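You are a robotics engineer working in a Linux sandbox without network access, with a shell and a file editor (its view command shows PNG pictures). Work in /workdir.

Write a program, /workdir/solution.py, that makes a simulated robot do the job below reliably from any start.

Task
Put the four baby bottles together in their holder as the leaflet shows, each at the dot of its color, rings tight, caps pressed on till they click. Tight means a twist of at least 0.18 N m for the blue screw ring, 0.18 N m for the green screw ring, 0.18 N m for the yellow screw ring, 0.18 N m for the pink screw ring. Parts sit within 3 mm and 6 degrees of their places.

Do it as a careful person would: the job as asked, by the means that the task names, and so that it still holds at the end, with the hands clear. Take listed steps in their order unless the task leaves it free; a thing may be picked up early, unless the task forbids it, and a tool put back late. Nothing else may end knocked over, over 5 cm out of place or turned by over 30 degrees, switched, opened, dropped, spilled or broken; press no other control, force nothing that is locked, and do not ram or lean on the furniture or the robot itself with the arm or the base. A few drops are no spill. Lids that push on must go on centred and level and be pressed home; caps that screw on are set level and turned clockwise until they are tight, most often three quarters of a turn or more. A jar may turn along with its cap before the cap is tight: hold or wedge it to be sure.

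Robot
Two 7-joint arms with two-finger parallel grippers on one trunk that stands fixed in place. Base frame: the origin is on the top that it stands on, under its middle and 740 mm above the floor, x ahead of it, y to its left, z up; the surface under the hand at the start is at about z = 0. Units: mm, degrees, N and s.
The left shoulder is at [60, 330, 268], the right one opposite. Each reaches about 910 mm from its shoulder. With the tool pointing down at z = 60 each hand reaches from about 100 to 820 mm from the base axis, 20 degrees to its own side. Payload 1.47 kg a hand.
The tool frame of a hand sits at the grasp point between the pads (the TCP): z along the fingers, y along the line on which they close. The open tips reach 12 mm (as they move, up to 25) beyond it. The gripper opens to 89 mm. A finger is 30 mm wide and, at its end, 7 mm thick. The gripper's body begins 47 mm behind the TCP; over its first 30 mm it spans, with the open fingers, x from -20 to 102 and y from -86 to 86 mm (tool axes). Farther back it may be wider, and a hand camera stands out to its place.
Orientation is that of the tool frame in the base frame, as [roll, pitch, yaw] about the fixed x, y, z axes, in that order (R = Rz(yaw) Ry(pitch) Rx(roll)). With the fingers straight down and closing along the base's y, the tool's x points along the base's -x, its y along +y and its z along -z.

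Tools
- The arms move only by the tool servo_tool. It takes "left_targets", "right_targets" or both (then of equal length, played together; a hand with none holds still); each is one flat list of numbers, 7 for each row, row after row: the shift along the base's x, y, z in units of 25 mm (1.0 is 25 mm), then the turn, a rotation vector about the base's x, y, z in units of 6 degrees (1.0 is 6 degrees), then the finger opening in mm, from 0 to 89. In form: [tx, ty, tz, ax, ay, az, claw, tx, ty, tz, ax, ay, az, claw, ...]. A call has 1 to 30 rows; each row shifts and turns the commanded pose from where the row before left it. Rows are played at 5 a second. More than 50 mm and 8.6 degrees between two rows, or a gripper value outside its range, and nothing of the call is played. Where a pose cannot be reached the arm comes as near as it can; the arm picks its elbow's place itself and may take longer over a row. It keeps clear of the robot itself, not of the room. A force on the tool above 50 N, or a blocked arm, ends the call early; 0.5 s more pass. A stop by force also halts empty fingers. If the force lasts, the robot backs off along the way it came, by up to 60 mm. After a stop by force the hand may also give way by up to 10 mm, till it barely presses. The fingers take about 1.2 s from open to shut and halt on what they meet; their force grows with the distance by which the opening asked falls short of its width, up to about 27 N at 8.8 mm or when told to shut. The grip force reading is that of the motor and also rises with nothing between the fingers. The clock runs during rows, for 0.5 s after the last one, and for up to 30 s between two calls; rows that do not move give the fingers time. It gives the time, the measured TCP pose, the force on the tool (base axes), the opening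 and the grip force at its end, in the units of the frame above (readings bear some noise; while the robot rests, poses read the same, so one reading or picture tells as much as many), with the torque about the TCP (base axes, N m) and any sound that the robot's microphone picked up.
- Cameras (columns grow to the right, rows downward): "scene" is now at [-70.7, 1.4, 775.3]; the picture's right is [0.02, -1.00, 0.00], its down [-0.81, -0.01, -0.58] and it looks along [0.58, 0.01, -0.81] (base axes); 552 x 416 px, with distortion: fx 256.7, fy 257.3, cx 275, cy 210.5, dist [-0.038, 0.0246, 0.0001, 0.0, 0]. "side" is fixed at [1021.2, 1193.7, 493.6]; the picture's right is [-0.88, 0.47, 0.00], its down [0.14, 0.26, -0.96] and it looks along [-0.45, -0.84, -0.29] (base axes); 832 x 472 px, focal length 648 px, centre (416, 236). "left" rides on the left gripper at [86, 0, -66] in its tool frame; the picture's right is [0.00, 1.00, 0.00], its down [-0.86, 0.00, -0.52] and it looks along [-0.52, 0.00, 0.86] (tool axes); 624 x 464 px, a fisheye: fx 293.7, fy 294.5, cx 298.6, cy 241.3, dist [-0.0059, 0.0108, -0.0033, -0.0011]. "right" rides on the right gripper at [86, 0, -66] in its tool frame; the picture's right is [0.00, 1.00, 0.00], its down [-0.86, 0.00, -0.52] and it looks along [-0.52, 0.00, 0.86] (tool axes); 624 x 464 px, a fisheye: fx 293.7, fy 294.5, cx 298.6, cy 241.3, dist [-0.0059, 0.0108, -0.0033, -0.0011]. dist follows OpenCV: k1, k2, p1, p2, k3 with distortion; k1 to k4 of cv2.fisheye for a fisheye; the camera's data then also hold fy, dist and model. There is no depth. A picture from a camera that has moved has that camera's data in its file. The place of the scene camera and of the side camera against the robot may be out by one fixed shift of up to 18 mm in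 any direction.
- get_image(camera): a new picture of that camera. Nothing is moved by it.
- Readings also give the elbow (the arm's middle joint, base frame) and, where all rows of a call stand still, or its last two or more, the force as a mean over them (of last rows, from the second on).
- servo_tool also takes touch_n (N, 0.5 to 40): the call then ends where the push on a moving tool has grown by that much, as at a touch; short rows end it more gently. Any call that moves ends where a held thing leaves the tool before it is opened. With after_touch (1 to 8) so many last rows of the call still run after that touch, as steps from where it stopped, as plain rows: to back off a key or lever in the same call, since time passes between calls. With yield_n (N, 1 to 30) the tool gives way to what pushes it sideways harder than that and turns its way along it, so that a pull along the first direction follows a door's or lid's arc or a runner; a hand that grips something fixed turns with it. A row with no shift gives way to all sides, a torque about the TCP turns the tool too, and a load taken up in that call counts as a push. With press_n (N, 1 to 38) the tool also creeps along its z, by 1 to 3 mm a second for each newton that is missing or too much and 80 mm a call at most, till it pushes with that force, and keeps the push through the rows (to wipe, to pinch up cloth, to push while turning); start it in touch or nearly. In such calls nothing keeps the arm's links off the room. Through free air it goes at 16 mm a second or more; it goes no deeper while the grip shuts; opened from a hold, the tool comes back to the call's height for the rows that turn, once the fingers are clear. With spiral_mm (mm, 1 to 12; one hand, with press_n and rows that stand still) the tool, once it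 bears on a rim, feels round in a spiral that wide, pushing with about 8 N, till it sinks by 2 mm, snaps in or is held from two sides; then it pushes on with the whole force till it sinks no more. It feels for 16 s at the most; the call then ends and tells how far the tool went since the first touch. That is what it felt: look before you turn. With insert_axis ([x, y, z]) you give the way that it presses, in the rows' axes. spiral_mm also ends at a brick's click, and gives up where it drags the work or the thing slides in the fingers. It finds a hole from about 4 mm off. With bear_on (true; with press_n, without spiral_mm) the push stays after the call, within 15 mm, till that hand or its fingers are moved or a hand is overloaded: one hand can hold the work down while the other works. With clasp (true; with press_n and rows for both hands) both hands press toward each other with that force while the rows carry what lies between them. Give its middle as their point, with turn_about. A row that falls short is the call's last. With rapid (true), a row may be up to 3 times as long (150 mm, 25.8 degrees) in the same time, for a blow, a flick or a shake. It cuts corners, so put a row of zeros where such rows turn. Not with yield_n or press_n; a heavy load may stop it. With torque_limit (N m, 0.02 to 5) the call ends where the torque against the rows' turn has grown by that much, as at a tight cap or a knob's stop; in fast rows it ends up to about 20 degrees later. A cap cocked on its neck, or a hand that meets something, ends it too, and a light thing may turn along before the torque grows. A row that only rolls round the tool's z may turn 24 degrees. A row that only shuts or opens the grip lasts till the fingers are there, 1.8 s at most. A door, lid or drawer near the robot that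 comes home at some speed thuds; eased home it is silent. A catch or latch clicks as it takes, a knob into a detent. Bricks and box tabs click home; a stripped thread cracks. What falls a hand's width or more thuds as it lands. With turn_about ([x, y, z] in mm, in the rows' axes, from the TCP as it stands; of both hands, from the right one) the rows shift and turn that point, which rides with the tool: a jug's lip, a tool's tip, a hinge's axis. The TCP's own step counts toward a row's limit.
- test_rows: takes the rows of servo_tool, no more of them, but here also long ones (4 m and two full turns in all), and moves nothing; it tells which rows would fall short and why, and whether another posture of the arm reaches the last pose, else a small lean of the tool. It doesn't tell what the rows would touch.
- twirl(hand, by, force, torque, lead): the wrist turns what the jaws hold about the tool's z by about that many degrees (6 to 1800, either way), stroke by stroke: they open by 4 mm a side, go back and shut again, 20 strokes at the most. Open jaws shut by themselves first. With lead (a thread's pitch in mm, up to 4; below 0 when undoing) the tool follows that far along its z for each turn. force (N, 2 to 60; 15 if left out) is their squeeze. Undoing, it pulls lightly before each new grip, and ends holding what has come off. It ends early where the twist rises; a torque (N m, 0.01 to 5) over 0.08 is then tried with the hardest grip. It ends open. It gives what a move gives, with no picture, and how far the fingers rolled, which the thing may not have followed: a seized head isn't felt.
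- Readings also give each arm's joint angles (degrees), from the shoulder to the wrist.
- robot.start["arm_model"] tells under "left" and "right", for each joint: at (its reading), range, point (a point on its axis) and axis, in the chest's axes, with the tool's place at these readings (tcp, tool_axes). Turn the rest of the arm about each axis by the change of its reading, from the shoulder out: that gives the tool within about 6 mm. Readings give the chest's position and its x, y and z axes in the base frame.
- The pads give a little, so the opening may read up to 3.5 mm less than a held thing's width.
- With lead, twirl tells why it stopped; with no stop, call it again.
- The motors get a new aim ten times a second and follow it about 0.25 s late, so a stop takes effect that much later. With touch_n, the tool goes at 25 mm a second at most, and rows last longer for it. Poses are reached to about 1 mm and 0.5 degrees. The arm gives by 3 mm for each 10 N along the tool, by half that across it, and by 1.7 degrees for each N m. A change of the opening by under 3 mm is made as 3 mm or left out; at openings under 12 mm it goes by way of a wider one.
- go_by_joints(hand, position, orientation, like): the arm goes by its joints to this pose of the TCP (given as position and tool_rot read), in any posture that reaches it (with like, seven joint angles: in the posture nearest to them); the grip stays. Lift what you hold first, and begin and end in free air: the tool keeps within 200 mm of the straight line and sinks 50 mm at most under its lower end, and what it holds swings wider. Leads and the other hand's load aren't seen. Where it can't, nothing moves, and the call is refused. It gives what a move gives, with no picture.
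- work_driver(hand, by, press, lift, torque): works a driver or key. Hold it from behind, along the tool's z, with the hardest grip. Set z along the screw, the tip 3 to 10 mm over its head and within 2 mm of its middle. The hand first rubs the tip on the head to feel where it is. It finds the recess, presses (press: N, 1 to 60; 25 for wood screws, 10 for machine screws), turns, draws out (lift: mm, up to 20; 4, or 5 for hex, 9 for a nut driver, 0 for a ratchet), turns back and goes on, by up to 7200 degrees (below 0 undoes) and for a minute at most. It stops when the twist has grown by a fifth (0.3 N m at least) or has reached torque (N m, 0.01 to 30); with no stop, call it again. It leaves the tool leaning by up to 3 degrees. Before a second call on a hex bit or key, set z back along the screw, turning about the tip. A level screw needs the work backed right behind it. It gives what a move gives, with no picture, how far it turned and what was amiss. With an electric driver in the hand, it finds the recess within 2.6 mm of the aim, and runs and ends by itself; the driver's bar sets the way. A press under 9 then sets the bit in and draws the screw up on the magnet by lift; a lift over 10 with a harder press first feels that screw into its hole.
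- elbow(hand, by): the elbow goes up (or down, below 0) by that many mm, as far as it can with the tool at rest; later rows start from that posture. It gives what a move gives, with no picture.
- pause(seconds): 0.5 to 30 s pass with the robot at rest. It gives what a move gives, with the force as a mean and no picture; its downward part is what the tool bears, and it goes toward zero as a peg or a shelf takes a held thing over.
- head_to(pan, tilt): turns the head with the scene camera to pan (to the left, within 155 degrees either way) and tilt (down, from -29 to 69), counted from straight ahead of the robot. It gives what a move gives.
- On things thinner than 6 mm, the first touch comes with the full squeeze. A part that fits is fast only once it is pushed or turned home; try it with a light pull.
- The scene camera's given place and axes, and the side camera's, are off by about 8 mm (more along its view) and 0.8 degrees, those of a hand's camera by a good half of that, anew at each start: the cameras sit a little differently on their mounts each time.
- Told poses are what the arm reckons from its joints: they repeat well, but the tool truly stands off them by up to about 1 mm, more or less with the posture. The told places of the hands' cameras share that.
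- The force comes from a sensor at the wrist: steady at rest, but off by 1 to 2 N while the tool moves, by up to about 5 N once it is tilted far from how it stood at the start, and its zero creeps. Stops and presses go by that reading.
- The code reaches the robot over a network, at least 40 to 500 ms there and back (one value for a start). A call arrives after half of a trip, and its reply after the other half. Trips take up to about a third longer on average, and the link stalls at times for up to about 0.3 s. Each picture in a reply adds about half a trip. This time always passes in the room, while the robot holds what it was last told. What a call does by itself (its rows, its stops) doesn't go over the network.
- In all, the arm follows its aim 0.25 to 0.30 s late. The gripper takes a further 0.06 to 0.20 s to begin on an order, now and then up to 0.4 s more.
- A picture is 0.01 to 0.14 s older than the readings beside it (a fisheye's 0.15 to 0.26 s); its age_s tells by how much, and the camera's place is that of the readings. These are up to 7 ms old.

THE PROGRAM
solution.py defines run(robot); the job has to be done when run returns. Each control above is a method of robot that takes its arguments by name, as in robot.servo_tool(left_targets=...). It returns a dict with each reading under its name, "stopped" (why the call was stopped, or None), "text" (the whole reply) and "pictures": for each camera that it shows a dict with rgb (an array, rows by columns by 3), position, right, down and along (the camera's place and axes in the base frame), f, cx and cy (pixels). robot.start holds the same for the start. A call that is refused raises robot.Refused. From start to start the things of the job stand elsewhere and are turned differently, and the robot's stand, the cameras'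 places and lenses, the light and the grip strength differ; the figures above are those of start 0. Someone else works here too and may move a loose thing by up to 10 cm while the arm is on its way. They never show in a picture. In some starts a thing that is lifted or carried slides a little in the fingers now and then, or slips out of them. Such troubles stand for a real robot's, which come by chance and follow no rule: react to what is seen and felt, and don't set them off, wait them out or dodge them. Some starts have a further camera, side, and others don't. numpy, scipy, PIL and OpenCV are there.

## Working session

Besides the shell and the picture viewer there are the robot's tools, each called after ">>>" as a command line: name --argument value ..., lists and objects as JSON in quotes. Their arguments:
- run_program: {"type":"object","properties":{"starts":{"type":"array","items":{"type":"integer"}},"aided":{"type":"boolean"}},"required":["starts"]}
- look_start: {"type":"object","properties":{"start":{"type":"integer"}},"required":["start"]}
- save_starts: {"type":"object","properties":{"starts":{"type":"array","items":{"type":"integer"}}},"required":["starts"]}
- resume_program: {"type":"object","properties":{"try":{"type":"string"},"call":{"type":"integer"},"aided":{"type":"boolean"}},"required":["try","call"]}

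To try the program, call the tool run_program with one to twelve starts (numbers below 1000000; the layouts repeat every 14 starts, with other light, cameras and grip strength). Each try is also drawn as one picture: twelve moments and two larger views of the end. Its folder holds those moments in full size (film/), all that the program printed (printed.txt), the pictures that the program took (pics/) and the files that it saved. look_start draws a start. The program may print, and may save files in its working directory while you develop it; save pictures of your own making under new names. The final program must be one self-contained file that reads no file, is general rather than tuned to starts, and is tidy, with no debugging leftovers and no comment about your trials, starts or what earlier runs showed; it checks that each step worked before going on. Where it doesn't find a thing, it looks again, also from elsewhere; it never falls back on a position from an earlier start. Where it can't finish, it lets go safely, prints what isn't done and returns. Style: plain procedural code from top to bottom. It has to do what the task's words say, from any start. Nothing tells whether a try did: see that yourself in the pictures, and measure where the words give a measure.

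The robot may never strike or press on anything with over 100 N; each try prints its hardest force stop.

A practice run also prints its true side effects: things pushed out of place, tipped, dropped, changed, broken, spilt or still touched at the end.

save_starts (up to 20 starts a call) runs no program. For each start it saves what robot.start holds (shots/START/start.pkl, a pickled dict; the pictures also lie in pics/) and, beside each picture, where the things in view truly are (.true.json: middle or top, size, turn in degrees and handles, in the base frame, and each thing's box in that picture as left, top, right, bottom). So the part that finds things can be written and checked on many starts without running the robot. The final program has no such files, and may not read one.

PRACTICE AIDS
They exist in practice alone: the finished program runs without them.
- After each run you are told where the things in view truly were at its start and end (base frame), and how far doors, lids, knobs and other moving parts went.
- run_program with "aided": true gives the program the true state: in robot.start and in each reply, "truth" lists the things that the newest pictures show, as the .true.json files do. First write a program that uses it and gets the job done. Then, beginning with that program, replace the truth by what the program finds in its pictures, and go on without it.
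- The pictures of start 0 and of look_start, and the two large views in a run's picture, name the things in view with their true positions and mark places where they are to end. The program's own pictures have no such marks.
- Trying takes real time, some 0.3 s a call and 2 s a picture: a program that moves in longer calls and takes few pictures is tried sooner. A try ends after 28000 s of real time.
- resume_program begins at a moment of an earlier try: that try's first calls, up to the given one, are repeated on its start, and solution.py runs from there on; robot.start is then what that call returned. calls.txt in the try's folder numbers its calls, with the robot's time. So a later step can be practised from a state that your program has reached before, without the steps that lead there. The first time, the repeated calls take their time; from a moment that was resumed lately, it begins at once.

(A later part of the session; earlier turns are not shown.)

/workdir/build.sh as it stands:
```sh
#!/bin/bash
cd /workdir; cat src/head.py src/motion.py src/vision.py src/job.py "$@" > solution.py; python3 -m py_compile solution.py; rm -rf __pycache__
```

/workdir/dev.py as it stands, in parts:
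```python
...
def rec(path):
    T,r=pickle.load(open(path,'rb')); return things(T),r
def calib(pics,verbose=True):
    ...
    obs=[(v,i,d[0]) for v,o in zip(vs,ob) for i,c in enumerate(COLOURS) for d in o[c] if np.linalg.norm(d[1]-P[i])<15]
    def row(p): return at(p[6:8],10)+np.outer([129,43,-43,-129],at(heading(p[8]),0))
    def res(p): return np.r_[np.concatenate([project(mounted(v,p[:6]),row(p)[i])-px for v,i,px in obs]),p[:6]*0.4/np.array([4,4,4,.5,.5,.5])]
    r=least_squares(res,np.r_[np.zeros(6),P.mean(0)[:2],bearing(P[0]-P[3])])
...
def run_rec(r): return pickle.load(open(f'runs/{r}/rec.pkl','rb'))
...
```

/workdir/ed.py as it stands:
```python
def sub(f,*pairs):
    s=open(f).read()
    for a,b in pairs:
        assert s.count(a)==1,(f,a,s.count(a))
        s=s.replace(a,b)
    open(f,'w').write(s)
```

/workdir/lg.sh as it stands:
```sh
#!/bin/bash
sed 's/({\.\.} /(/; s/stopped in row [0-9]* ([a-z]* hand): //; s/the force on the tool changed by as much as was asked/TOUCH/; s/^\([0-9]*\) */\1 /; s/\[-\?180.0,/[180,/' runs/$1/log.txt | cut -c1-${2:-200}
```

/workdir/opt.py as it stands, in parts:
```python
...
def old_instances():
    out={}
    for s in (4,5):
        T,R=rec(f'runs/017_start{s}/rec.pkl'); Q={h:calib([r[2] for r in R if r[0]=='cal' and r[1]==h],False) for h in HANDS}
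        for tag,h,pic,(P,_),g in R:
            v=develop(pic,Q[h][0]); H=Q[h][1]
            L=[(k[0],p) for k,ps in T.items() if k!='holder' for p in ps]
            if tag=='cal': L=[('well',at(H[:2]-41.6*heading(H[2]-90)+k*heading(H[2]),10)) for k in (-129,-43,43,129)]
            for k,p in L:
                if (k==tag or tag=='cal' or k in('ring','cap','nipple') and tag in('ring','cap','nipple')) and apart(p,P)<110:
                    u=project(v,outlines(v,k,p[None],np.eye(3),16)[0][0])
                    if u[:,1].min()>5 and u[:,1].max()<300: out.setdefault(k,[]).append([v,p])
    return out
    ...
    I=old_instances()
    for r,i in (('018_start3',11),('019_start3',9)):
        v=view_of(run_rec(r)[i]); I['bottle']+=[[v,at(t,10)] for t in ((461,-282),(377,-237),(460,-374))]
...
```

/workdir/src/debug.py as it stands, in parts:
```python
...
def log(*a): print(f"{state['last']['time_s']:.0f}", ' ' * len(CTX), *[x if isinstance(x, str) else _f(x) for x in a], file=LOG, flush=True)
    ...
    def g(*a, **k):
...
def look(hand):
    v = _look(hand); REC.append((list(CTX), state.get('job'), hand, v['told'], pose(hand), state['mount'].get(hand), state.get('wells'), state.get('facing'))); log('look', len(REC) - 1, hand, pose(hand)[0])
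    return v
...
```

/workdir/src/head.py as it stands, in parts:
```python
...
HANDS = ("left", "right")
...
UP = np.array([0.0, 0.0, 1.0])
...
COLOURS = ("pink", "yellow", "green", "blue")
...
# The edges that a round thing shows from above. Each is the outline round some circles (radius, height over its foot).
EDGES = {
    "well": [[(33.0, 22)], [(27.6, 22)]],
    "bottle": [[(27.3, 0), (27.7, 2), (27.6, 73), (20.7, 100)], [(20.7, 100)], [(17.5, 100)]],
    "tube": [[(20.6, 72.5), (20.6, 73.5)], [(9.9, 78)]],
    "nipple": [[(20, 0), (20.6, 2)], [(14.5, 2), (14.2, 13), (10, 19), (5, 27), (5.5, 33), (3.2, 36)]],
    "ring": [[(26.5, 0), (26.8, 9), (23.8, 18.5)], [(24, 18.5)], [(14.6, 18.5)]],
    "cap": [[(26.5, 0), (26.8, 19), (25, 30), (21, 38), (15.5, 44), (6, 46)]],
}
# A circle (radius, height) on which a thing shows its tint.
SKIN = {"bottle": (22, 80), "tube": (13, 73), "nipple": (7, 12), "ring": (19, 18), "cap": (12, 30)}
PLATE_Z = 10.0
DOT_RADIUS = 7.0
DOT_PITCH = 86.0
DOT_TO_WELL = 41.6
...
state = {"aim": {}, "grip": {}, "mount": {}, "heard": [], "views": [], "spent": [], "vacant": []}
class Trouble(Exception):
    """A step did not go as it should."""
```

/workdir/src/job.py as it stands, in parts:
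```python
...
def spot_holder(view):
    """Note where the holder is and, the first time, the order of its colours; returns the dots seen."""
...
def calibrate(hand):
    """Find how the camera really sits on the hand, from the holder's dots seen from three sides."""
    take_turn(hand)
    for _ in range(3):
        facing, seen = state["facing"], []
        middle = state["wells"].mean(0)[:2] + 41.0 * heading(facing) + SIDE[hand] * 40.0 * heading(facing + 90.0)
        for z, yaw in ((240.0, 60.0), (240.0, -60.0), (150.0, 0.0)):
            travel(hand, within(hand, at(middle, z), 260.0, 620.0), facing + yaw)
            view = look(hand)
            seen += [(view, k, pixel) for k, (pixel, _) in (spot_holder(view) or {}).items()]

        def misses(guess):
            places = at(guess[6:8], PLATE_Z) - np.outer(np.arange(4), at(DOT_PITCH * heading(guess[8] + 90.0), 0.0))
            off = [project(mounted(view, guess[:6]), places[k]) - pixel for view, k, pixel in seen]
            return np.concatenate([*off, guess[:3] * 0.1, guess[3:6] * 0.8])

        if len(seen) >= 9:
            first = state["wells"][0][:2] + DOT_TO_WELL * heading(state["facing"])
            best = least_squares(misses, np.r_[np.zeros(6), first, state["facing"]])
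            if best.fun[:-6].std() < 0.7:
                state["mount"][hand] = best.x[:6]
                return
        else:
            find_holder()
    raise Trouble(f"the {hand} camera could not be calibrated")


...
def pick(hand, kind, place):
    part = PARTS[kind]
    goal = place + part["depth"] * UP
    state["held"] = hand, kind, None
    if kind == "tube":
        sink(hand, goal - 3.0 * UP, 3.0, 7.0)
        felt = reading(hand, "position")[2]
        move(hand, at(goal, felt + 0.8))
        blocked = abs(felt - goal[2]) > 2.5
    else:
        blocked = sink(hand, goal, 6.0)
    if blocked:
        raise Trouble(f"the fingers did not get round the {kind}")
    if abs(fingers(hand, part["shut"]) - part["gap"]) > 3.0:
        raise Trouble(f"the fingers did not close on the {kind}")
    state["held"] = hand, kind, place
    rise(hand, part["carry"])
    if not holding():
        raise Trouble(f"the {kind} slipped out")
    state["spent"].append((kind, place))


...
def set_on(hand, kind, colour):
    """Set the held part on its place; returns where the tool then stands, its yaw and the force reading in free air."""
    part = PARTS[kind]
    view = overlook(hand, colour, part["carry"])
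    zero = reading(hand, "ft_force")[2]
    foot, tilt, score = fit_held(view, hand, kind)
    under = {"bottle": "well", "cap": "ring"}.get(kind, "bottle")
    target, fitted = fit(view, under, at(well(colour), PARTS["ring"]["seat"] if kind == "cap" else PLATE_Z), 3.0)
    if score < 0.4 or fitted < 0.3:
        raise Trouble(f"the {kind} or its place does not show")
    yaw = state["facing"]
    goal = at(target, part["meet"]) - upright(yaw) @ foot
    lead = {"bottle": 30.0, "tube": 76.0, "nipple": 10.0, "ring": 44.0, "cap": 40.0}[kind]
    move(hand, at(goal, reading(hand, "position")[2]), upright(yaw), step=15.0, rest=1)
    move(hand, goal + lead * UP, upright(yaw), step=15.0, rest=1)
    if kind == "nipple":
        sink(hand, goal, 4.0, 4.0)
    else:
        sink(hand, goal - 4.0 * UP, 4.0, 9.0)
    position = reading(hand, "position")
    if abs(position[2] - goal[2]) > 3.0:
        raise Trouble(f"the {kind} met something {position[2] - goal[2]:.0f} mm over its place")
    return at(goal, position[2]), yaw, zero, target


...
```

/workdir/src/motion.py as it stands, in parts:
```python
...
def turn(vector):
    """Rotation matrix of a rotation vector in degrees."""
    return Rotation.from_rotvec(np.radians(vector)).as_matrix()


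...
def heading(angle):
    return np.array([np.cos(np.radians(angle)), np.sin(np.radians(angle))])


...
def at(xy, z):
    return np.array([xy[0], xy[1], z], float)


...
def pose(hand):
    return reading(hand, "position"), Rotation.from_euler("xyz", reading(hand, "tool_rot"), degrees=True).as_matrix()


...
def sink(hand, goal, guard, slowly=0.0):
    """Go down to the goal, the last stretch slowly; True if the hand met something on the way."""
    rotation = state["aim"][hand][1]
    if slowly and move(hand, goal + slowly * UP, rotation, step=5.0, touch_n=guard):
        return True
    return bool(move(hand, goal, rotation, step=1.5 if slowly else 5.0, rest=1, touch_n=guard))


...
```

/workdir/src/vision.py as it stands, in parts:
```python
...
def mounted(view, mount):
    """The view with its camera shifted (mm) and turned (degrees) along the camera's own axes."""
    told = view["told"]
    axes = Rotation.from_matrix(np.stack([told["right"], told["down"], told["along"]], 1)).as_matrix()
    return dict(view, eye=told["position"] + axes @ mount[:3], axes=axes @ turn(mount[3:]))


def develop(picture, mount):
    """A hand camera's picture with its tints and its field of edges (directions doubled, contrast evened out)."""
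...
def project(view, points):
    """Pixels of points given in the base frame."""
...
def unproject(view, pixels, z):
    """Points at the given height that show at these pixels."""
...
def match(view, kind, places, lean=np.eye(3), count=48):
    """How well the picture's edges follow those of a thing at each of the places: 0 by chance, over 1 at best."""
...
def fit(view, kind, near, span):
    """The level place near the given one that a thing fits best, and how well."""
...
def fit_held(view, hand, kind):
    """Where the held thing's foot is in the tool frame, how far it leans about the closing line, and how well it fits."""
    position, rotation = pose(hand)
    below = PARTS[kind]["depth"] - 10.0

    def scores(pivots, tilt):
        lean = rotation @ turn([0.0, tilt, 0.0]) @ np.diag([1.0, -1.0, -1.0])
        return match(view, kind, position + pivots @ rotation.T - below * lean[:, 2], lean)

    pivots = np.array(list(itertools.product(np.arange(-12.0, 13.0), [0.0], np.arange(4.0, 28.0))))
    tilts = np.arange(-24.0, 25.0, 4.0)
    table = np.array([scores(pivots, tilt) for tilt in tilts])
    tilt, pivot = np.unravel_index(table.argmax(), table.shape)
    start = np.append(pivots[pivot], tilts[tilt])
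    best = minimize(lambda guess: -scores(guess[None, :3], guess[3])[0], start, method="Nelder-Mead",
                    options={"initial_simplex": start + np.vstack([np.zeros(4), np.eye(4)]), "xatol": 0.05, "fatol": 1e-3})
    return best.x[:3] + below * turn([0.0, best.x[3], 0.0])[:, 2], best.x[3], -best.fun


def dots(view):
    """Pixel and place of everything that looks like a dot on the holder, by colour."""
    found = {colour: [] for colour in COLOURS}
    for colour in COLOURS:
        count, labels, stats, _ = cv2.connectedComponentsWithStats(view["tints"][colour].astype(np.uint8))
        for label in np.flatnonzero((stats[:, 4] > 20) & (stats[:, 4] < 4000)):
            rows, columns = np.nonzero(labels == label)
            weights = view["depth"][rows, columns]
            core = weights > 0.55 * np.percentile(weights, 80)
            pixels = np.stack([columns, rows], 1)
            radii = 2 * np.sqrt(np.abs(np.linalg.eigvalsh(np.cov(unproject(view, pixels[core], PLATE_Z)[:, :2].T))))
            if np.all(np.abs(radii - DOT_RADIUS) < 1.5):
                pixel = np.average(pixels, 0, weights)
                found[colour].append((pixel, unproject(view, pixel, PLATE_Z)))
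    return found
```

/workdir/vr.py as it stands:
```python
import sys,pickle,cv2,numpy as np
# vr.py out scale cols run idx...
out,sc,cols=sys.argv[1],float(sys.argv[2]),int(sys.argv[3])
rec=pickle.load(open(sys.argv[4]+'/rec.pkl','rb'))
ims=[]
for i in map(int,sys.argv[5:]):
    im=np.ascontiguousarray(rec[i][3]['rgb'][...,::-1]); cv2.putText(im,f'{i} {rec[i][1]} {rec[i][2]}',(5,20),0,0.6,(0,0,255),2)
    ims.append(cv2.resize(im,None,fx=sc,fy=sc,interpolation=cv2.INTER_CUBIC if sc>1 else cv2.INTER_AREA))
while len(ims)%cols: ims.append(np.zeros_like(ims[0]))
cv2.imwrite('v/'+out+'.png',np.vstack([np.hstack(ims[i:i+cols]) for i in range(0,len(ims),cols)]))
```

```bash
cd /workdir; cat > t6.py <<'E'
from dev import *
def calib2(recs,free,order=COLOURS):
    state['order']=order; seen=[]
    for pic,tcp in recs:
        v=develop(pic,np.zeros(6)); v['tcp']=tcp; seen+=[(v,k,px) for k,(px,_) in (spot_holder(v) or {}).items()]
    def vw(v,g):
        v=mounted(v,g[:6]); T=turn([g[9],g[10],0]); return dict(v,eye=v['tcp']+T@(v['eye']-v['tcp']),axes=T@v['axes'],told=dict(v['told'],f=v['told']['f']*(1+g[11]/100),fy=v['told']['fy']*(1+g[11]/100),cx=v['told']['cx']+g[12],cy=v['told']['cy']+g[13]))
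    def res(g):
        P=at(g[6:8],10)-np.outer(np.arange(4),at((86+g[14])*heading(g[8]+90),0))
        return np.concatenate([*[project(vw(v,g),P[k])-px for v,k,px in seen],g[:3]*.05,g[3:6]*.4,g[9:]*np.where(free,[.5,.5,.1,.1,.1,.1],1e3)])
    r=least_squares(res,np.r_[np.zeros(6),state['wells'][0][:2]+[42,0],state['facing'],np.zeros(6)])
    print(free,r.x[:6],r.x[9:],len(seen),'rms',r.fun[:-12].std().round(3)); return r.x,vw
S=[]
for s in (4,5):
    T,R=rec(f'runs/017_start{s}/rec.pkl')
    S+=[[(r[2],r[3][0]) for r in R if r[0]=='cal' and r[1]==h] for h in HANDS]
from lib_dev import ld
for h,H in zip('LR',HANDS):
    rs=[pickle.load(open(f'runs/006_start3/{h}{k}.pkl','rb')) for k in range(10)]
    S.append([(r['pictures'][H],r['pictures'][H]['position']) for r in rs])
    print([(r['pictures'][H]['position'].round(),) for r in rs] if h=='L' else '')
for recs in S:
    for free in ([0,0,0,0,0,0],[0,0,1,0,0,0],[0,0,0,0,0,1],[1,1,1,1,1,1]): calib2(recs,free)
    print()
E
python3 t6.py
```

```text
[(array([487.,   0., 266.]),), (array([537.,  -0., 186.]),), (array([457., -86., 246.]),), (array([419., -29., 246.]),), (array([456., -86., 246.]),), (array([543.,   0., 246.]),), (array([472.,  85., 246.]),), (array([543.,  -0., 246.]),), (array([471.,   1., 246.]),), (array([556.,   0., 173.]),)]

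[0, 0, 0, 0, 0, 0] [-2.11 -4.44 -4.49 -0.36  0.27  0.15] [-0.  0. -0. -0.  0. -0.] 12 rms 0.209
[0, 0, 1, 0, 0, 0] [-1.78 -4.65 -1.44 -0.42  0.21  0.14] [-0.    0.   -1.09 -0.    0.   -0.  ] 12 rms 0.175
[0, 0, 0, 0, 0, 1] [-2.   -3.95 -0.61 -0.14  0.25  0.18] [-0.    0.    0.   -0.    0.   -1.35] 12 rms 0.091
[1, 1, 1, 1, 1, 1] [-1.79 -3.49 -1.33 -0.21  0.17  0.12] [-0.08  0.04  0.49 -0.27  0.94 -1.55] 12 rms 0.072

[0, 0, 0, 0, 0, 0] [ 4.92 -1.85 -2.45 -0.5  -0.31 -0.4 ] [ 0.  0. -0.  0.  0. -0.] 12 rms 0.221
[0, 0, 1, 0, 0, 0] [ 4.51 -2.14  1.48 -0.58 -0.24 -0.37] [ 0.    0.   -1.41  0.    0.   -0.  ] 12 rms 0.153
[0, 0, 0, 0, 0, 1] [ 4.85 -1.35  1.62 -0.26 -0.33 -0.36] [ 0.    0.   -0.    0.    0.   -1.43] 12 rms 0.065
[1, 1, 1, 1, 1, 1] [ 3.92 -0.63  1.73 -0.23 -0.19 -0.23] [ 0.18  0.19 -0.22 -0.07  0.38 -1.18] 12 rms 0.048

[0, 0, 0, 0, 0, 0] [-1.13  0.02  1.89 -0.18 -0.13 -0.1 ] [-0. -0. -0. -0.  0. -0.] 12 rms 0.22
[0, 0, 1, 0, 0, 0] [-0.88 -0.25  5.03 -0.25 -0.17 -0.15] [-0.   -0.   -1.15 -0.    0.   -0.  ] 12 rms 0.166
[0, 0, 0, 0, 0, 1] [-0.97  0.38  5.47  0.02 -0.16 -0.07] [-0.   -0.    0.    0.    0.   -1.28] 12 rms 0.081
[1, 1, 1, 1, 1, 1] [-0.31  0.03  4.45 -0.13 -0.17 -0.09] [-0.13 -0.17  0.61  0.57  0.71 -1.54] 12 rms 0.045

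[0, 0, 0, 0, 0, 0] [ 0.83 -0.56  4.29 -0.25  0.37  0.22] [ 0.  0. -0.  0.  0. -0.] 12 rms 0.177
[0, 0, 1, 0, 0, 0] [ 0.58 -0.8   7.17 -0.31  0.42  0.25] [-0.    0.   -1.06  0.   -0.   -0.  ] 12 rms 0.108
[0, 0, 0, 0, 0, 1] [ 0.74 -0.29  7.05 -0.09  0.39  0.21] [-0.  0. -0.  0.  0. -1.] 12 rms 0.066
[1, 1, 1, 1, 1, 1] [ 0.85 -0.04  7.6  -0.11  0.37  0.19] [-0.03  0.1  -0.37 -0.03  0.17 -0.81] 12 rms 0.051

[0, 0, 0, 0, 0, 0] [ 2.14 -1.91 -0.49 -0.23 -0.05 -0.02] [ 0. -0. -0. -0. -0. -0.] 36 rms 0.314
[0, 0, 1, 0, 0, 0] [ 2.13 -2.14  1.15 -0.29 -0.05 -0.02] [ 0.    0.   -0.67 -0.   -0.   -0.  ] 36 rms 0.299
[0, 0, 0, 0, 0, 1] [ 2.11 -2.55  1.37 -0.3  -0.05 -0.02] [ 0.   -0.   -0.   -0.    0.   -0.84] 36 rms 0.188
[1, 1, 1, 1, 1, 1] [ 1.9  -2.48  1.55 -0.34 -0.23 -0.05] [ 0.02  0.02 -0.07 -1.14  0.31 -0.83] 36 rms 0.184

[0, 0, 0, 0, 0, 0] [ 1.28 -3.4  -1.65  0.1  -0.52  0.12] [-0. -0. -0.  0.  0. -0.] 36 rms 0.325
[0, 0, 1, 0, 0, 0] [ 1.28 -3.69  0.51  0.03 -0.52  0.12] [-0.   -0.   -0.87  0.   -0.   -0.  ] 36 rms 0.301
[0, 0, 0, 0, 0, 1] [ 1.28 -3.78 -0.48  0.06 -0.52  0.11] [-0.   -0.   -0.    0.    0.   -0.52] 36 rms 0.285
[1, 1, 1, 1, 1, 1] [ 1.31 -4.03 -0.58  0.05 -0.49  0.12] [-0.   -0.26 -0.1   0.2  -0.26 -0.46] 36 rms 0.261
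```

```bash
cd /workdir; cat > t7.py <<'E'
from dev import *
def calib2(pics,pitch=None):
    state['order']=COLOURS; seen=[]
    for pic in pics:
        v=develop(pic,np.zeros(6)); seen+=[(v,k,px) for k,(px,_) in (spot_holder(v) or {}).items()]
    def res(g):
        P=at(g[6:8],10)-np.outer(np.arange(4),at((pitch or g[9])*heading(g[8]+90),0))
        return np.concatenate([*[project(mounted(v,g[:6]),P[k])-px for v,k,px in seen],g[:3]*.02,g[3:6]*.15])
    r=least_squares(res,np.r_[np.zeros(6),state['wells'][0][:2]+[42,0],state['facing'],85])
    return r.x,r.fun[:-6].std()
S=[]
for s in (4,5):
    T,R=rec(f'runs/017_start{s}/rec.pkl')
    S+=[[r[2] for r in R if r[0]=='cal' and r[1]==h] for h in HANDS]
for r in ('019_start3','020_start3'):
    R=run_rec(r); S+=[[x[3] for x in R[c:c+3]] for c in (3,6)]
def fine(v,k,p):
    p=fit(v,k,p,4)[0]
    return minimize(lambda q:-match(v,k,at(q,p[2])[None])[0],p[:2],method='Nelder-Mead',options={'initial_simplex':p[:2]+np.vstack([np.zeros(2),np.eye(2)*.3]),'xatol':.01,'fatol':1e-5}).x
for pics in S:
    g,rms=calib2(pics); vs=[develop(p,g[:6]) for p in pics]; out=[];W=[]
    for k in range(4):
        w=at(g[6:8]-k*g[9]*heading(g[8]+90)-41.6*heading(g[8]),10); A=np.zeros((3,3));b=np.zeros(3)
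        for v in vs:
            d=at(fine(v,'well',w),32)-v['eye']; d/=np.linalg.norm(d); M=np.eye(3)-np.outer(d,d); A+=M; b+=M@v['eye']
        X=np.linalg.solve(A,b); W.append(X); out.append([*((X-w)[:2]@np.array([heading(g[8]),heading(g[8]+90)]).T),X[2]])
    print('pitch',g[9].round(2),'rms',rms.round(2),'tool z',(-.52*g[1]+.86*g[2]).round(1),np.array(out).T.ravel(),'first dot',g[6:9])
E
python3 t7.py
```

```text
pitch 84.65 rms 0.09 tool z 1.6 [ 0.02 -0.03  0.1   0.63 -0.19 -0.28 -0.12  0.24 30.54 30.5  30.98 31.81] first dot [471.06  -3.83  -0.8 ]
pitch 84.55 rms 0.06 tool z 2.2 [ 0.08  0.21 -0.1  -0.04 -0.3  -0.3  -0.23 -0.31 30.79 30.66 30.57 30.75] first dot [470.94  -3.68  -0.78]
pitch 84.64 rms 0.08 tool z 4.7 [ 0.09  0.08  0.02  0.01 -0.66 -0.44 -0.4  -0.25 31.33 31.35 31.12 31.3 ] first dot [ 233.4  -124.75   -0.42]
pitch 84.91 rms 0.06 tool z 6.4 [ 0.27 -0.01 -0.29 -0.24 -0.58 -0.36 -0.43 -0.08 31.59 30.86 30.81 31.46] first dot [ 232.25 -124.42    0.01]
pitch 85.25 rms 0.11 tool z 1.4 [-0.35 -0.22 -0.36 -0.12  0.11 -0.21 -0.13  0.28 30.83 31.31 31.68 31.83] first dot [493.31 125.91  -1.73]
pitch 84.7 rms 0.08 tool z 3.6 [-0.12 -0.25 -0.19 -0.32 -0.37 -0.09  0.05 -0.11 31.4  31.06 31.14 31.09] first dot [493.96 125.72  -1.12]
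pitch 84.41 rms 0.09 tool z 4.0 [ 0.04  0.26  0.04  0.14  0.09 -0.29 -0.25  0.04 30.9  31.43 31.21 31.27] first dot [492.54 124.31  -1.62]
pitch 84.25 rms 0.13 tool z 5.1 [-0.04 -0.18 -0.01  0.07 -0.19 -0.1   0.12 -0.04 31.16 30.39 31.28 31.2 ] first dot [493.67 125.3   -0.91]
```

```bash
cd /workdir; python3 - <<'E'
from ed import sub
sub('src/head.py',('DOT_PITCH = 86.0','DOT_Z = 10.8\nDOT_PITCH = 84.7'))
sub('src/vision.py',('pixels[core], PLATE_Z)','pixels[core], DOT_Z)'),('unproject(view, pixel, PLATE_Z)','unproject(view, pixel, DOT_Z)'))
sub('src/job.py',('at(guess[6:8], PLATE_Z)','at(guess[6:8], DOT_Z)'),('((240.0, 60.0), (240.0, -60.0), (150.0, 0.0))','((240.0, 60.0), (240.0, -60.0), (280.0, 0.0), (150.0, 0.0))'),
('guess[:3] * 0.1, guess[3:6] * 0.8','guess[:3] * 0.04, guess[3:6] * 0.3'),('len(seen) >= 9','len(seen) >= 12'),
('''    state["held"] = hand, kind, place
''','''    state["held"] = hand, kind, place
    position, rotation = pose(hand)
    state["foot"] = (place - position) @ rotation * [1.0, 0.0, 1.0]
'''),
('''    yaw = state["facing"]
    goal =''','''    if np.linalg.norm(foot - state["foot"]) < 3.5:
        foot = state["foot"]
    yaw = state["facing"]
    goal ='''),
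('''    else:
        sink(hand, goal - 4.0 * UP, 4.0, 9.0)''','''    else:
        if kind == "bottle" and sink(hand, goal + 10.0 * UP, 10.0):
            raise Trouble("the bottle did not go into its well")
        sink(hand, goal - 4.0 * UP, 5.0, 9.0)'''))
sub('dev.py',("at(p[6:8],10)+np.outer([129,43,-43,-129]","at(p[6:8],DOT_Z)+np.outer(DOT_PITCH*np.array([1.5,.5,-.5,-1.5])"),("p[:6]*0.4/","p[:6]*0.15/"))
sub('opt.py',("(-129,-43,43,129)","DOT_PITCH*np.array([1.5,.5,-.5,-1.5])"),("    for r,i in (('018_start3',11),('019_start3',9)):","    for r,i in ():"))
sub('src/debug.py',("    REC.append" if 0 else "log('look', len(REC) - 1, hand, pose(hand)[0])","log('look', len(REC) - 1, hand, pose(hand)[0], *([state['foot']] if 'set_on' in CTX else []))"),("state.get('facing')))","state.get('facing'), state.get('foot')))"))
E
python3 opt.py;  ./build.sh src/debug.py
```

```text
bottle 18 1.599 [[(26.2, 0.0), (27.5, 3.5), (27.0, 73.5), (20.5, 100.0)], [(20.2, 100.0)], [(17.2, 100.0)]]
   per edge [1.8, 1.54, 1.45]
well 24 1.564 [[(32.8, 22.0)], [(27.4, 22.0)]]
   per edge [1.42, 1.7]
tube 8 1.561 [[(20.2, 74.5), (20.2, 73.0)], [(9.6, 78.0)]]
   per edge [1.76, 1.37]
nipple 12 1.436 [[(20.0, 0.0), (20.5, 1.5)], [(13.8, 0.0), (14.0, 12.5), (11.2, 19.0), (5.0, 27.0), (4.8, 33.0), (2.5, 36.0)]]
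   per edge [1.47, 1.4]
ring 12 1.562 [[(25.8, 0.0), (26.5, 10.0), (23.2, 18.5)], [(23.5, 18.5)], [(14.3, 18.5)]]
   per edge [1.6, 1.3, 1.79]
cap 9 1.381 [[(26.0, 0.0), (26.8, 19.0), (25.0, 29.0), (20.5, 38.5), (15.5, 44.0), (6.0, 46.0)]]
   per edge [1.38]
```

```bash
cd /workdir; python3 - <<'E'
s=open('src/head.py').read()
a=s.index('EDGES = {'); b=s.index('# A circle (radius')
s=s[:a]+'''EDGES = {
    "well": [[(32.8, 22)], [(27.4, 22)]],
    "bottle": [[(26.2, 0), (27.3, 3.5), (27.1, 73.5), (20.4, 100)], [(20.2, 100)], [(17.2, 100)]],
    "tube": [[(20.2, 73), (20.2, 74.5)], [(9.7, 78)]],
    "nipple": [[(20, 0), (20.4, 1.5)], [(13.9, 2), (14, 12.5), (11, 19), (5, 27), (4.8, 33), (2.5, 36)]],
    "ring": [[(25.8, 0), (26.4, 10), (23.2, 18.5)], [(23.4, 18.5)], [(14.3, 18.5)]],
    "cap": [[(26, 0), (26.7, 19), (25, 29), (20.5, 38.5), (15.5, 44), (6, 46)]],
}
'''+s[b:]
open('src/head.py','w').write(s)
E
./build.sh src/debug.py
```

```text
(no output)
```

>>> run_program --starts '[3]'

```text
start 3: the program ran to its end; ended at 220 s after 120 calls; force stops 0; side effects: baby vent yellow is still touched; picture: runs/021_start3/film.png
truly, at the start (base frame, mm): bottle holder middle [456.0, -1.0, 16.0], turned 89.0 degrees; blue baby bottle middle [463.0, -282.0, 60.0], turned 89.0 degrees; vent tube middle [554.0, -391.0, 52.0], turned 89.0 degrees; rubber nipple middle [546.0, 226.0, 28.0], turned 90.0 degrees; green baby bottle middle [378.0, -329.0, 60.0], turned 89.0 degrees; vent tube middle [554.0, -335.0, 52.0], turned 89.0 degrees; rubber nipple middle [546.0, 310.0, 28.0], turned 90.0 degrees; yellow baby bottle middle [379.0, -237.0, 60.0], turned 89.0 degrees; vent tube middle [555.0, -279.0, 52.0], turned 89.0 degrees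; rubber nipple middle [546.0, 394.0, 28.0], turned 90.0 degrees; pink baby bottle middle [462.0, -374.0, 60.0], turned 89.0 degrees; vent tube middle [555.0, -223.0, 52.0], turned 89.0 degrees; rubber nipple middle [546.0, 478.0, 28.0], turned 90.0 degrees; blue screw ring middle [462.0, 394.0, 19.0], turned 90.0 degrees; blue bottle cap middle [376.0, 310.0, 33.0], turned 90.0 degrees; green screw ring middle [462.0, 226.0, 19.0], turned 90.0 degrees
truly, at the end (base frame, mm): bottle holder middle [457.0, -2.0, 16.0], turned 88.0 degrees; blue baby bottle middle [415.0, -128.0, 157.0], turned 88.0 degrees; vent tube middle [554.0, -391.0, 52.0], turned 89.0 degrees; rubber nipple middle [546.0, 226.0, 28.0], turned 90.0 degrees; green baby bottle middle [449.0, -44.0, 60.0], turned 88.0 degrees; vent tube middle [554.0, -335.0, 52.0], turned 89.0 degrees; rubber nipple middle [546.0, 310.0, 28.0], turned 90.0 degrees; yellow baby bottle middle [451.0, 40.0, 60.0], turned 88.0 degrees; vent tube middle [415.0, -129.0, 179.0], turned 87.0 degrees; rubber nipple middle [546.0, 394.0, 28.0], turned 90.0 degrees; pink baby bottle middle [454.0, 125.0, 60.0], turned 87.0 degrees; vent tube middle [555.0, -223.0, 52.0], turned 89.0 degrees; rubber nipple middle [546.0, 478.0, 28.0], turned 90.0 degrees; blue screw ring middle [462.0, 394.0, 19.0], turned 90.0 degrees; blue bottle cap middle [376.0, 310.0, 33.0], turned 90.0 degrees; green screw ring middle [462.0, 226.0, 19.0], turned 90.0 degrees
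```

```bash
cd /workdir; ./lg.sh 021_start3 | sed -n '/>mount/,$p' | grep -v ">hover\|>pick\|<hover\|>set_on" | sed -n '1,22p;/mount (tube/,$p' | head -75
```

```text
53 >mount (bottle blue 0.00)
61 look 11 right [437.4,-281.8,174.9]
61 <fit_height (bottle [460.3,-282.1,10.0] (0.00 10.00)) ([460.3,-282.1,10.0] 1.42)
64 look 12 right [460.4,-281.8,139.8]
64 <fit (bottle [460.3,-282.1,10.0] 3.00) ([460.7,-281.7,10.0] 1.53)
68 .sink [460.3,-282.0,80.2] [-179.7,-0.1,0.0] F [0.1,-0.2,-0.2] Mz 0.00 g 72.00 0.10  
70 .fingers [460.1,-282.0,80.1] [-179.8,-0.1,0.0] F [0.4,-0.1,0.1] Mz 0.01 g 52.80 27.80  
74 look 13 right [414.2,-127.8,200.0] [0.5,-0.0,70.1]
74 <fit_held (right bottle) ([-0.4,0.6,70.5] 0.07 1.17)
74 <fit (well [443.9,-128.8,10.0] 3.00) ([443.7,-128.8,10.0] 1.79)
80 .sink [442.8,-128.6,89.8] [179.8,0.2,-1.5] F [-0.2,0.1,-0.6] Mz 0.01 g 52.80 27.10  
81 .sink [443.5,-128.5,85.7] [-179.6,-0.2,-1.0] F [0.0,0.2,-0.4] Mz 0.01 g 52.80 27.20  
83 .sink [443.7,-128.5,80.3] [179.9,-0.2,-1.5] F [0.0,-0.3,0.3] Mz 0.00 g 52.80 27.30 TOUCH 
83 <set_on ([443.2,-128.8,80.3] -1.51 -0.50 [443.7,-128.8,10.0])
84 .fingers [443.7,-128.5,80.3] [179.9,-0.2,-1.5] F [0.2,-0.3,-0.3] Mz 0.00 g 67.20 0.00  
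88 look 14 right [414.3,-127.7,199.1]
88 <fit (bottle [443.8,-128.5,10.0] 3.00) ([444.2,-128.7,10.0] 1.32)
88 <seated (bottle blue) [444.2,-128.7,10.0]
88 >mount (bottle green 0.00)
92 look 15 right [351.2,-329.0,175.8]
92 <fit_height (bottle [376.0,-329.0,10.0] (0.00 10.00)) ([376.0,-329.0,10.0] 1.52)
95 look 16 right [376.3,-329.0,139.4]
185 >mount (tube blue 0.00)
190 look 27 right [530.0,-279.3,165.3]
190 <fit_height (tube [553.6,-278.1,13.0] (13.00)) ([553.6,-278.1,13.0] 1.87)
194 look 28 right [553.4,-278.0,126.9]
194 <fit (tube [553.6,-278.1,13.0] 3.00) ([554.0,-278.3,13.0] 1.50)
196 .sink [553.9,-277.9,115.2] [179.9,-0.1,0.1] F [-0.1,-0.5,-0.1] Mz 0.01 g 34.50 0.10  
197 .sink [554.1,-278.6,110.2] [-179.6,0.0,0.1] F [-0.6,-0.4,0.8] Mz 0.01 g 34.50 0.00 TOUCH 
200 .fingers [554.4,-278.8,111.0] [-179.6,0.0,0.1] F [-0.3,-0.3,0.2] Mz 0.00 g 20.10 27.90  
204 look 29 right [415.6,-128.8,236.9] [-0.4,0.0,98.0]
204 <fit_held (right tube) ([-0.6,0.0,101.9] 3.65 0.83)
204 <fit (bottle [444.2,-128.9,10.0] 3.00) ([444.6,-129.1,10.0] 1.34)
211 .sink [445.2,-129.8,149.3] [-179.8,-0.2,-1.7] F [-0.3,-0.4,-0.1] Mz 0.01 g 20.10 27.60  
213 .sink [445.1,-130.0,141.3] [-179.9,-0.1,-1.7] F [-0.4,-0.5,0.6] Mz 0.01 g 20.10 27.60  
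213 !set_on the tube met something -3 mm over its place
213 !mount the tube met something -3 mm over its place
215 >mount (tube blue 0.00)
216 look 30 right [414.0,-127.3,237.6] [-0.4,0.0,98.0]
216 <fit_held (right tube) ([-34.8,0.1,102.2] -20.73 0.80)
216 <fit (bottle [444.3,-128.9,10.0] 3.00) ([448.1,-126.1,10.0] 0.19)
216 !set_on the tube or its place does not show
216 !mount the tube or its place does not show
218 >mount (tube blue 40.00)
219 look 31 right [414.2,-127.9,237.9] [-0.4,0.0,98.0]
219 <fit_held (right tube) ([-0.4,0.1,98.1] -0.30 0.82)
219 <fit (bottle [444.3,-128.9,10.0] 3.00) ([448.3,-130.5,10.0] 0.18)
219 !set_on the tube or its place does not show
219 !mount the tube or its place does not show
220 mounts [0.7,-1.8,1.7,0.5,-0.3,-0.1] [1.4,-1.3,2.8,-0.1,0.1,-0.2]
```

```bash
cd /workdir; python3 vr.py a 1.4 2 runs/021_start3 28 29
```

```text
(no output)
```

View /workdir/v/a.png

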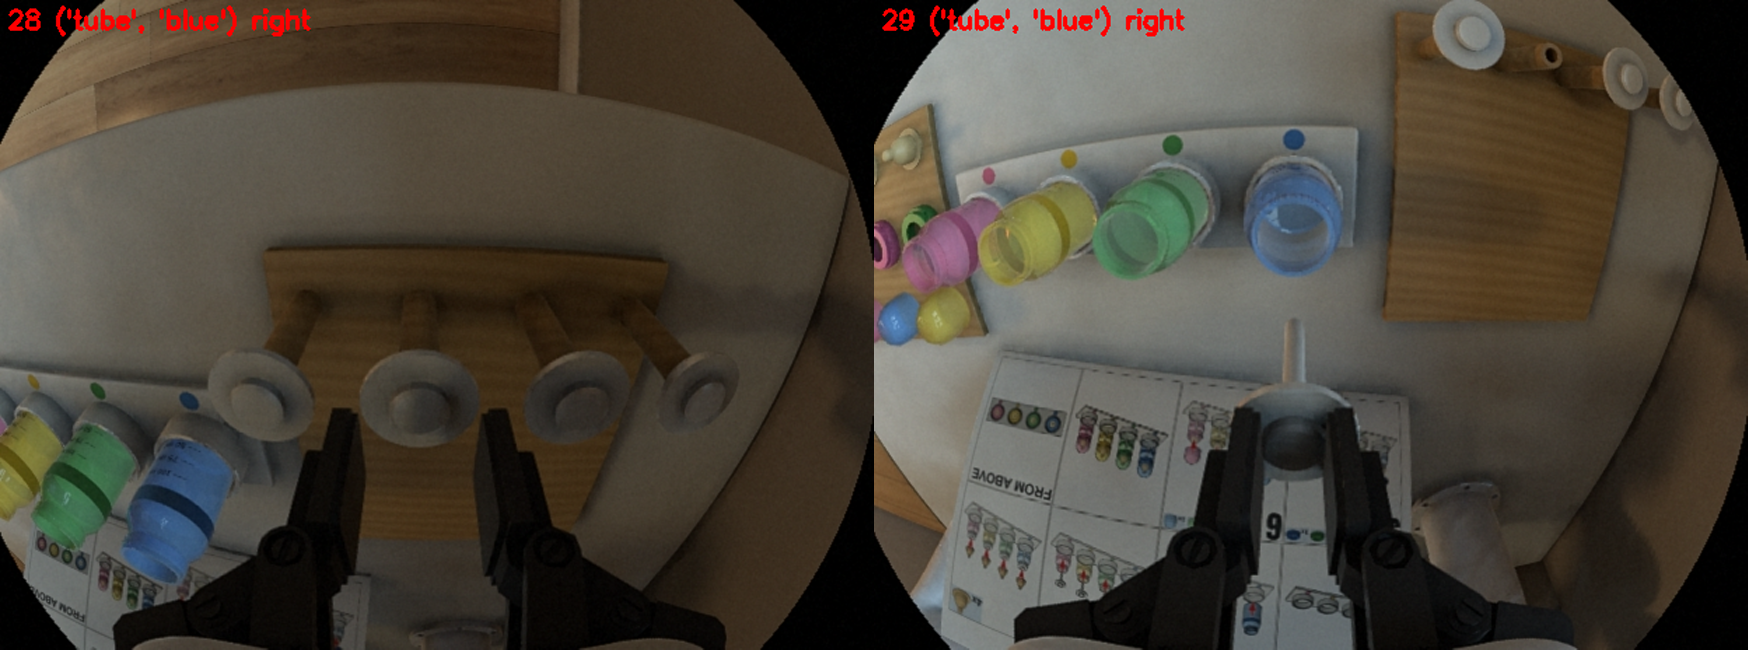

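```bash
cd /workdir; python3 - <<'E'
from ed import sub
sub('src/vision.py',('''    return best.x[:3] + below * turn([0.0, best.x[3], 0.0])[:, 2], best.x[3], -best.fun''','''    unmoved = scores(state["foot"] - below * UP + np.array(list(itertools.product((-1.0, -0.5, 0.0, 0.5, 1.0), repeat=3))), 0.0).max()
    return best.x[:3] + below * turn([0.0, best.x[3], 0.0])[:, 2], best.x[3], -best.fun, unmoved'''))
sub('src/job.py',('foot, tilt, score = fit_held','foot, tilt, score, unmoved = fit_held'),('if np.linalg.norm(foot - state["foot"]) < 3.5:','if score < unmoved + 0.25:'),
('''        sink(hand, goal - 4.0 * UP, 5.0, 9.0)''','''        sink(hand, goal - 7.0 * UP, 5.0, 11.0)'''),('if abs(position[2] - goal[2]) > 3.0:','if position[2] - goal[2] > 4.0:'))
E
./build.sh src/debug.py
```

```text
(no output)
```

>>> run_program --starts '[3]'

```text
start 3: the program ran to its end; ended at 713 s after 376 calls; force stops 0; side effects: baby ring yellow is still touched; picture: runs/022_start3/film.png
truly, at the start (base frame, mm): bottle holder middle [456.0, -1.0, 16.0], turned 89.0 degrees; blue baby bottle middle [463.0, -282.0, 60.0], turned 89.0 degrees; vent tube middle [554.0, -391.0, 52.0], turned 89.0 degrees; rubber nipple middle [546.0, 226.0, 28.0], turned 90.0 degrees; green baby bottle middle [378.0, -329.0, 60.0], turned 89.0 degrees; vent tube middle [554.0, -335.0, 52.0], turned 89.0 degrees; rubber nipple middle [546.0, 310.0, 28.0], turned 90.0 degrees; yellow baby bottle middle [379.0, -237.0, 60.0], turned 89.0 degrees; vent tube middle [555.0, -279.0, 52.0], turned 89.0 degrees; rubber nipple middle [546.0, 394.0, 28.0], turned 90.0 degrees; pink baby bottle middle [462.0, -374.0, 60.0], turned 89.0 degrees; vent tube middle [555.0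, -223.0, 52.0], turned 89.0 degrees; rubber nipple middle [546.0, 478.0, 28.0], turned 90.0 degrees; blue screw ring middle [462.0, 394.0, 19.0], turned 90.0 degrees; blue bottle cap middle [376.0, 310.0, 33.0], turned 90.0 degrees; green screw ring middle [462.0, 226.0, 19.0], turned 90.0 degrees
truly, at the end (base frame, mm): bottle holder middle [453.0, -1.0, 16.0], turned 88.0 degrees; blue baby bottle middle [442.0, -128.0, 60.0], turned -81.0 degrees; vent tube middle [448.0, 42.0, 79.0], turned 89.0 degrees; rubber nipple middle [441.0, -127.0, 131.0], turned -68.0 degrees; green baby bottle middle [444.0, -43.0, 60.0], turned -83.0 degrees; vent tube middle [451.0, 126.0, 79.0], turned 87.0 degrees; rubber nipple middle [444.0, -43.0, 131.0], turned -71.0 degrees; yellow baby bottle middle [449.0, 42.0, 60.0], turned 88.0 degrees; vent tube middle [442.0, -128.0, 79.0], turned -82.0 degrees; rubber nipple middle [448.0, 42.0, 131.0], turned 93.0 degrees; pink baby bottle middle [451.0, 126.0, 60.0], turned 88.0 degrees; vent tube middle [444.0, -43.0, 79.0], turned -83.0 degrees; rubber nipple middle [451.0, 126.0, 131.0], turned 87.0 degrees; blue screw ring middle [442.0, -128.0, 114.0], turned -5.0 degrees; blue bottle cap middle [376.0, 310.0, 33.0], turned 90.0 degrees; green screw ring middle [444.0, -43.0, 114.0], turned -43.0 degrees
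```

```bash
cd /workdir; ./lg.sh 022_start3 | grep "fit_held\|!\|^[0-9]* <set_on\|<push" | cut -c1-110; ./lg.sh 022_start3 | sed -n '/mount (ring blue/,/mount (ring green/p' | grep -v ">hover\|>pick\|<hover\|>set_on\|.ease" | head -48
```

```text
74 <fit_held (right bottle) ([-0.5,-0.0,70.6] 0.24 1.10 1.06)
83 <set_on ([443.5,-127.9,80.1] -1.24 -0.70 [443.6,-127.9,10.0])
105 <fit_held (right bottle) ([-0.9,-0.1,70.1] 0.16 1.10 1.01)
114 <set_on ([445.9,-43.6,79.6] -1.11 -0.30 [445.8,-43.6,10.0])
137 <fit_held (right bottle) ([-1.1,-0.3,70.3] 0.01 1.14 1.09)
146 <set_on ([448.2,41.1,80.4] -1.11 -0.70 [447.9,41.1,10.0])
171 <fit_held (right bottle) ([-1.5,0.4,70.3] 0.29 0.91 0.83)
180 <set_on ([450.1,125.9,79.9] -1.15 -0.30 [449.9,125.9,10.0])
204 <fit_held (right tube) ([-4.7,0.1,102.8] -0.52 0.91 0.81)
213 <set_on ([444.8,-127.7,141.4] -1.14 -0.20 [444.7,-127.7,10.0])
221 <push_tube 3.90
243 <fit_held (right tube) ([-4.8,0.4,102.9] 0.30 0.87 0.78)
252 <set_on ([446.8,-44.0,140.9] -1.15 -0.20 [446.7,-44.0,10.0])
260 <push_tube 3.60
285 <fit_held (right tube) ([-4.3,-0.4,101.2] -0.90 0.86 0.85)
294 <set_on ([448.6,41.8,141.1] -1.13 -0.50 [448.7,41.8,10.0])
302 <push_tube 3.80
328 <fit_held (right tube) ([-3.9,0.0,103.1] 0.98 0.91 0.75)
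337 <set_on ([450.1,125.2,141.1] -1.17 -0.20 [450.4,125.2,10.0])
344 <push_tube 3.70
372 <fit_held (left nipple) ([-0.7,-0.5,31.5] 2.12 0.65 0.60)
378 <set_on ([444.8,-127.2,147.7] -1.11 0.40 [444.8,-127.2,10.0])
402 <fit_held (left nipple) ([-4.3,-0.8,34.2] 2.76 0.60 0.58)
408 <set_on ([445.8,-43.8,147.5] -1.11 0.50 [446.2,-43.9,10.0])
431 <fit_held (left nipple) ([-2.0,-0.3,31.5] 1.12 0.68 0.62)
437 <set_on ([449.1,42.0,147.3] -1.09 0.50 [448.7,42.0,10.0])
461 <fit_held (left nipple) ([-1.3,-0.6,31.2] 0.74 0.74 0.69)
467 <set_on ([450.3,126.1,147.8] -1.13 0.40 [449.8,126.1,10.0])
490 <fit_held (left ring) ([-1.8,-0.9,25.3] -0.83 1.46 1.37)
498 <set_on ([444.1,-127.5,131.4] -1.12 0.60 [443.6,-127.5,10.0])
585 <fit_held (left ring) ([-1.8,-1.0,26.0] -0.65 1.40 1.33)
591 !set_on the ring met something 8 mm over its place
591 !mount the ring met something 8 mm over its place
594 <fit_held (left ring) ([-1.9,-0.7,25.8] -0.60 1.43 1.37)
601 <set_on ([442.9,-43.5,132.3] -1.86 0.40 [442.5,-43.5,10.0])
688 <fit_held (left ring) ([-1.7,-0.4,25.1] -0.63 1.41 1.33)
694 !set_on the ring met something 8 mm over its place
694 !mount the ring met something 8 mm over its place
697 <fit_held (left ring) ([-1.4,-0.6,25.2] -0.69 1.41 1.35)
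703 !set_on the ring met something 8 mm over its place
703 !mount the ring met something 8 mm over its place
706 <fit_held (left ring) ([-1.6,-0.6,25.6] -0.72 1.42 1.37)
712 !set_on the ring met something 7 mm over its place
712 !mount the ring met something 7 mm over its place
471 >mount (ring blue 0.00)
475 look 59 left [441.6,398.0,100.2]
475 <fit_height (ring [462.1,394.7,10.0] (0.00 10.00)) ([462.1,394.7,10.0] 1.53)
478 look 60 left [462.6,394.5,59.6]
478 <fit (ring [462.1,394.7,10.0] 3.00) ([462.5,394.5,10.0] 1.43)
481 .sink [462.8,394.4,33.6] [-179.8,-0.1,-0.5] F [0.2,0.2,0.0] Mz 0.01 g 67.50 0.10  
483 .fingers [462.9,394.4,33.8] [-179.8,-0.2,-0.5] F [0.3,0.4,0.5] Mz 0.01 g 51.90 27.50  
490 look 61 left [418.2,-126.8,200.1] [-0.5,0.0,23.8]
490 <fit_held (left ring) ([-1.8,-0.9,25.3] -0.83 1.46 1.37)
490 <fit (bottle [446.8,-127.7,10.0] 3.00) ([443.6,-127.5,10.0] 0.89)
496 .sink [445.4,-128.1,138.1] [179.9,-0.4,-0.8] F [1.2,-0.3,4.3] Mz 0.02 g 51.90 27.00  
498 .sink [444.4,-127.9,131.4] [-179.9,0.1,-0.9] F [0.2,0.1,1.3] Mz 0.02 g 51.90 27.10 TOUCH 
498 <set_on ([444.1,-127.5,131.4] -1.12 0.60 [443.6,-127.5,10.0])
498 >stroke (left [444.1,-127.5,131.4] [443.6,-127.5,10.0] -1.12 -130.02 8.00 0.60)
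499 .press [444.3,-127.4,131.3] [179.9,0.1,-1.2] F [1.6,-0.3,7.7] Mz 0.01 g 51.90 27.50  
504 .stroke [443.5,-127.9,129.9] [-179.6,0.1,-130.0] F [1.8,-1.5,6.7] Mz 0.04 g 51.90 27.40  
505 <stroke (None 129.90 -130.00)
506 .fingers [442.7,-127.4,131.4] [179.9,-0.2,-130.1] F [0.3,0.1,0.7] Mz 0.02 g 58.50 0.00  
515 .fingers [443.7,-126.9,145.4] [-179.8,-0.1,29.9] F [0.2,-0.3,0.8] Mz 0.02 g 47.10 27.50  
515 >stroke (left [443.6,-127.5,143.4] [443.6,-127.5,10.0] 29.98 -130.02 20.00 0.60)
518 .press [443.8,-127.2,144.8] [-179.7,-0.1,29.9] F [-0.4,0.2,21.5] Mz 0.02 g 47.10 27.70  
523 .stroke [442.8,-128.3,143.4] [-179.9,-0.1,-130.0] F [-0.7,-1.1,18.3] Mz 0.02 g 47.10 27.10  
525 <stroke (None 143.40 -130.00)
527 .fingers [443.5,-127.5,148.1] [180,-0.1,-130.2] F [0.0,-0.2,0.5] Mz 0.02 g 58.50 0.10  
535 .fingers [443.2,-126.9,149.5] [180,-0.3,30.0] F [0.2,-0.2,0.6] Mz 0.01 g 24.90 28.20  
535 >stroke (left [443.6,-127.5,148.1] [443.6,-127.5,10.0] 29.98 -130.02 20.00 0.60)
537 .press [443.5,-127.8,149.1] [-179.9,-0.2,30.0] F [-1.2,2.1,22.1] Mz 0.02 g 24.90 27.50  
545 .stroke [443.1,-128.2,149.0] [179.9,-0.2,-129.5] F [-1.3,1.1,22.0] Mz 0.16 g 24.30 27.50  
546 <stroke (None 149.00 -129.50)
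548 .fingers [443.1,-128.3,150.2] [179.9,-0.1,-129.9] F [0.3,0.0,0.7] Mz 0.01 g 57.90 0.10  
556 .fingers [443.4,-128.0,152.2] [-179.7,-0.1,29.8] F [0.1,-0.2,1.2] Mz 0.02 g 22.80 27.90  
556 >stroke (left [443.6,-127.5,150.2] [443.6,-127.5,10.0] 29.98 -130.02 40.00 0.60)
558 .press [443.4,-128.0,152.2] [-179.8,-0.1,29.8] F [-1.6,1.0,24.1] Mz 0.08 g 25.20 27.30  
560 .press [443.3,-127.7,152.2] [-179.9,-0.1,29.8] F [-1.9,2.4,40.3] Mz 0.02 g 25.20 27.50  
562 .stroke [442.9,-127.9,152.3] [-179.8,-0.1,28.8] F [-0.4,0.2,1.7] Mz 0.01 g 25.20 28.10 the torque grew by the amount asked 
562 <stroke (the torque grew by the amount asked; the commanded pose is now the measured one 152.30 28.80)
563 .fingers [443.3,-127.9,152.3] [-179.9,-0.1,28.8] F [0.0,-0.1,0.5] Mz 0.01 g 57.90 0.10  
564 .fingers [443.3,-127.9,152.2] [-179.9,-0.1,28.8] F [0.2,0.2,0.5] Mz 0.01 g 66.00 0.00  
568 look 62 left [416.8,-127.2,200.0]
568 <fit (ring [443.1,-127.3,99.0] 3.00) ([440.7,-127.7,99.0] 0.93)
568 <seated (ring blue) [440.7,-127.7,99.0]
568 >mount (ring green 0.00)
```

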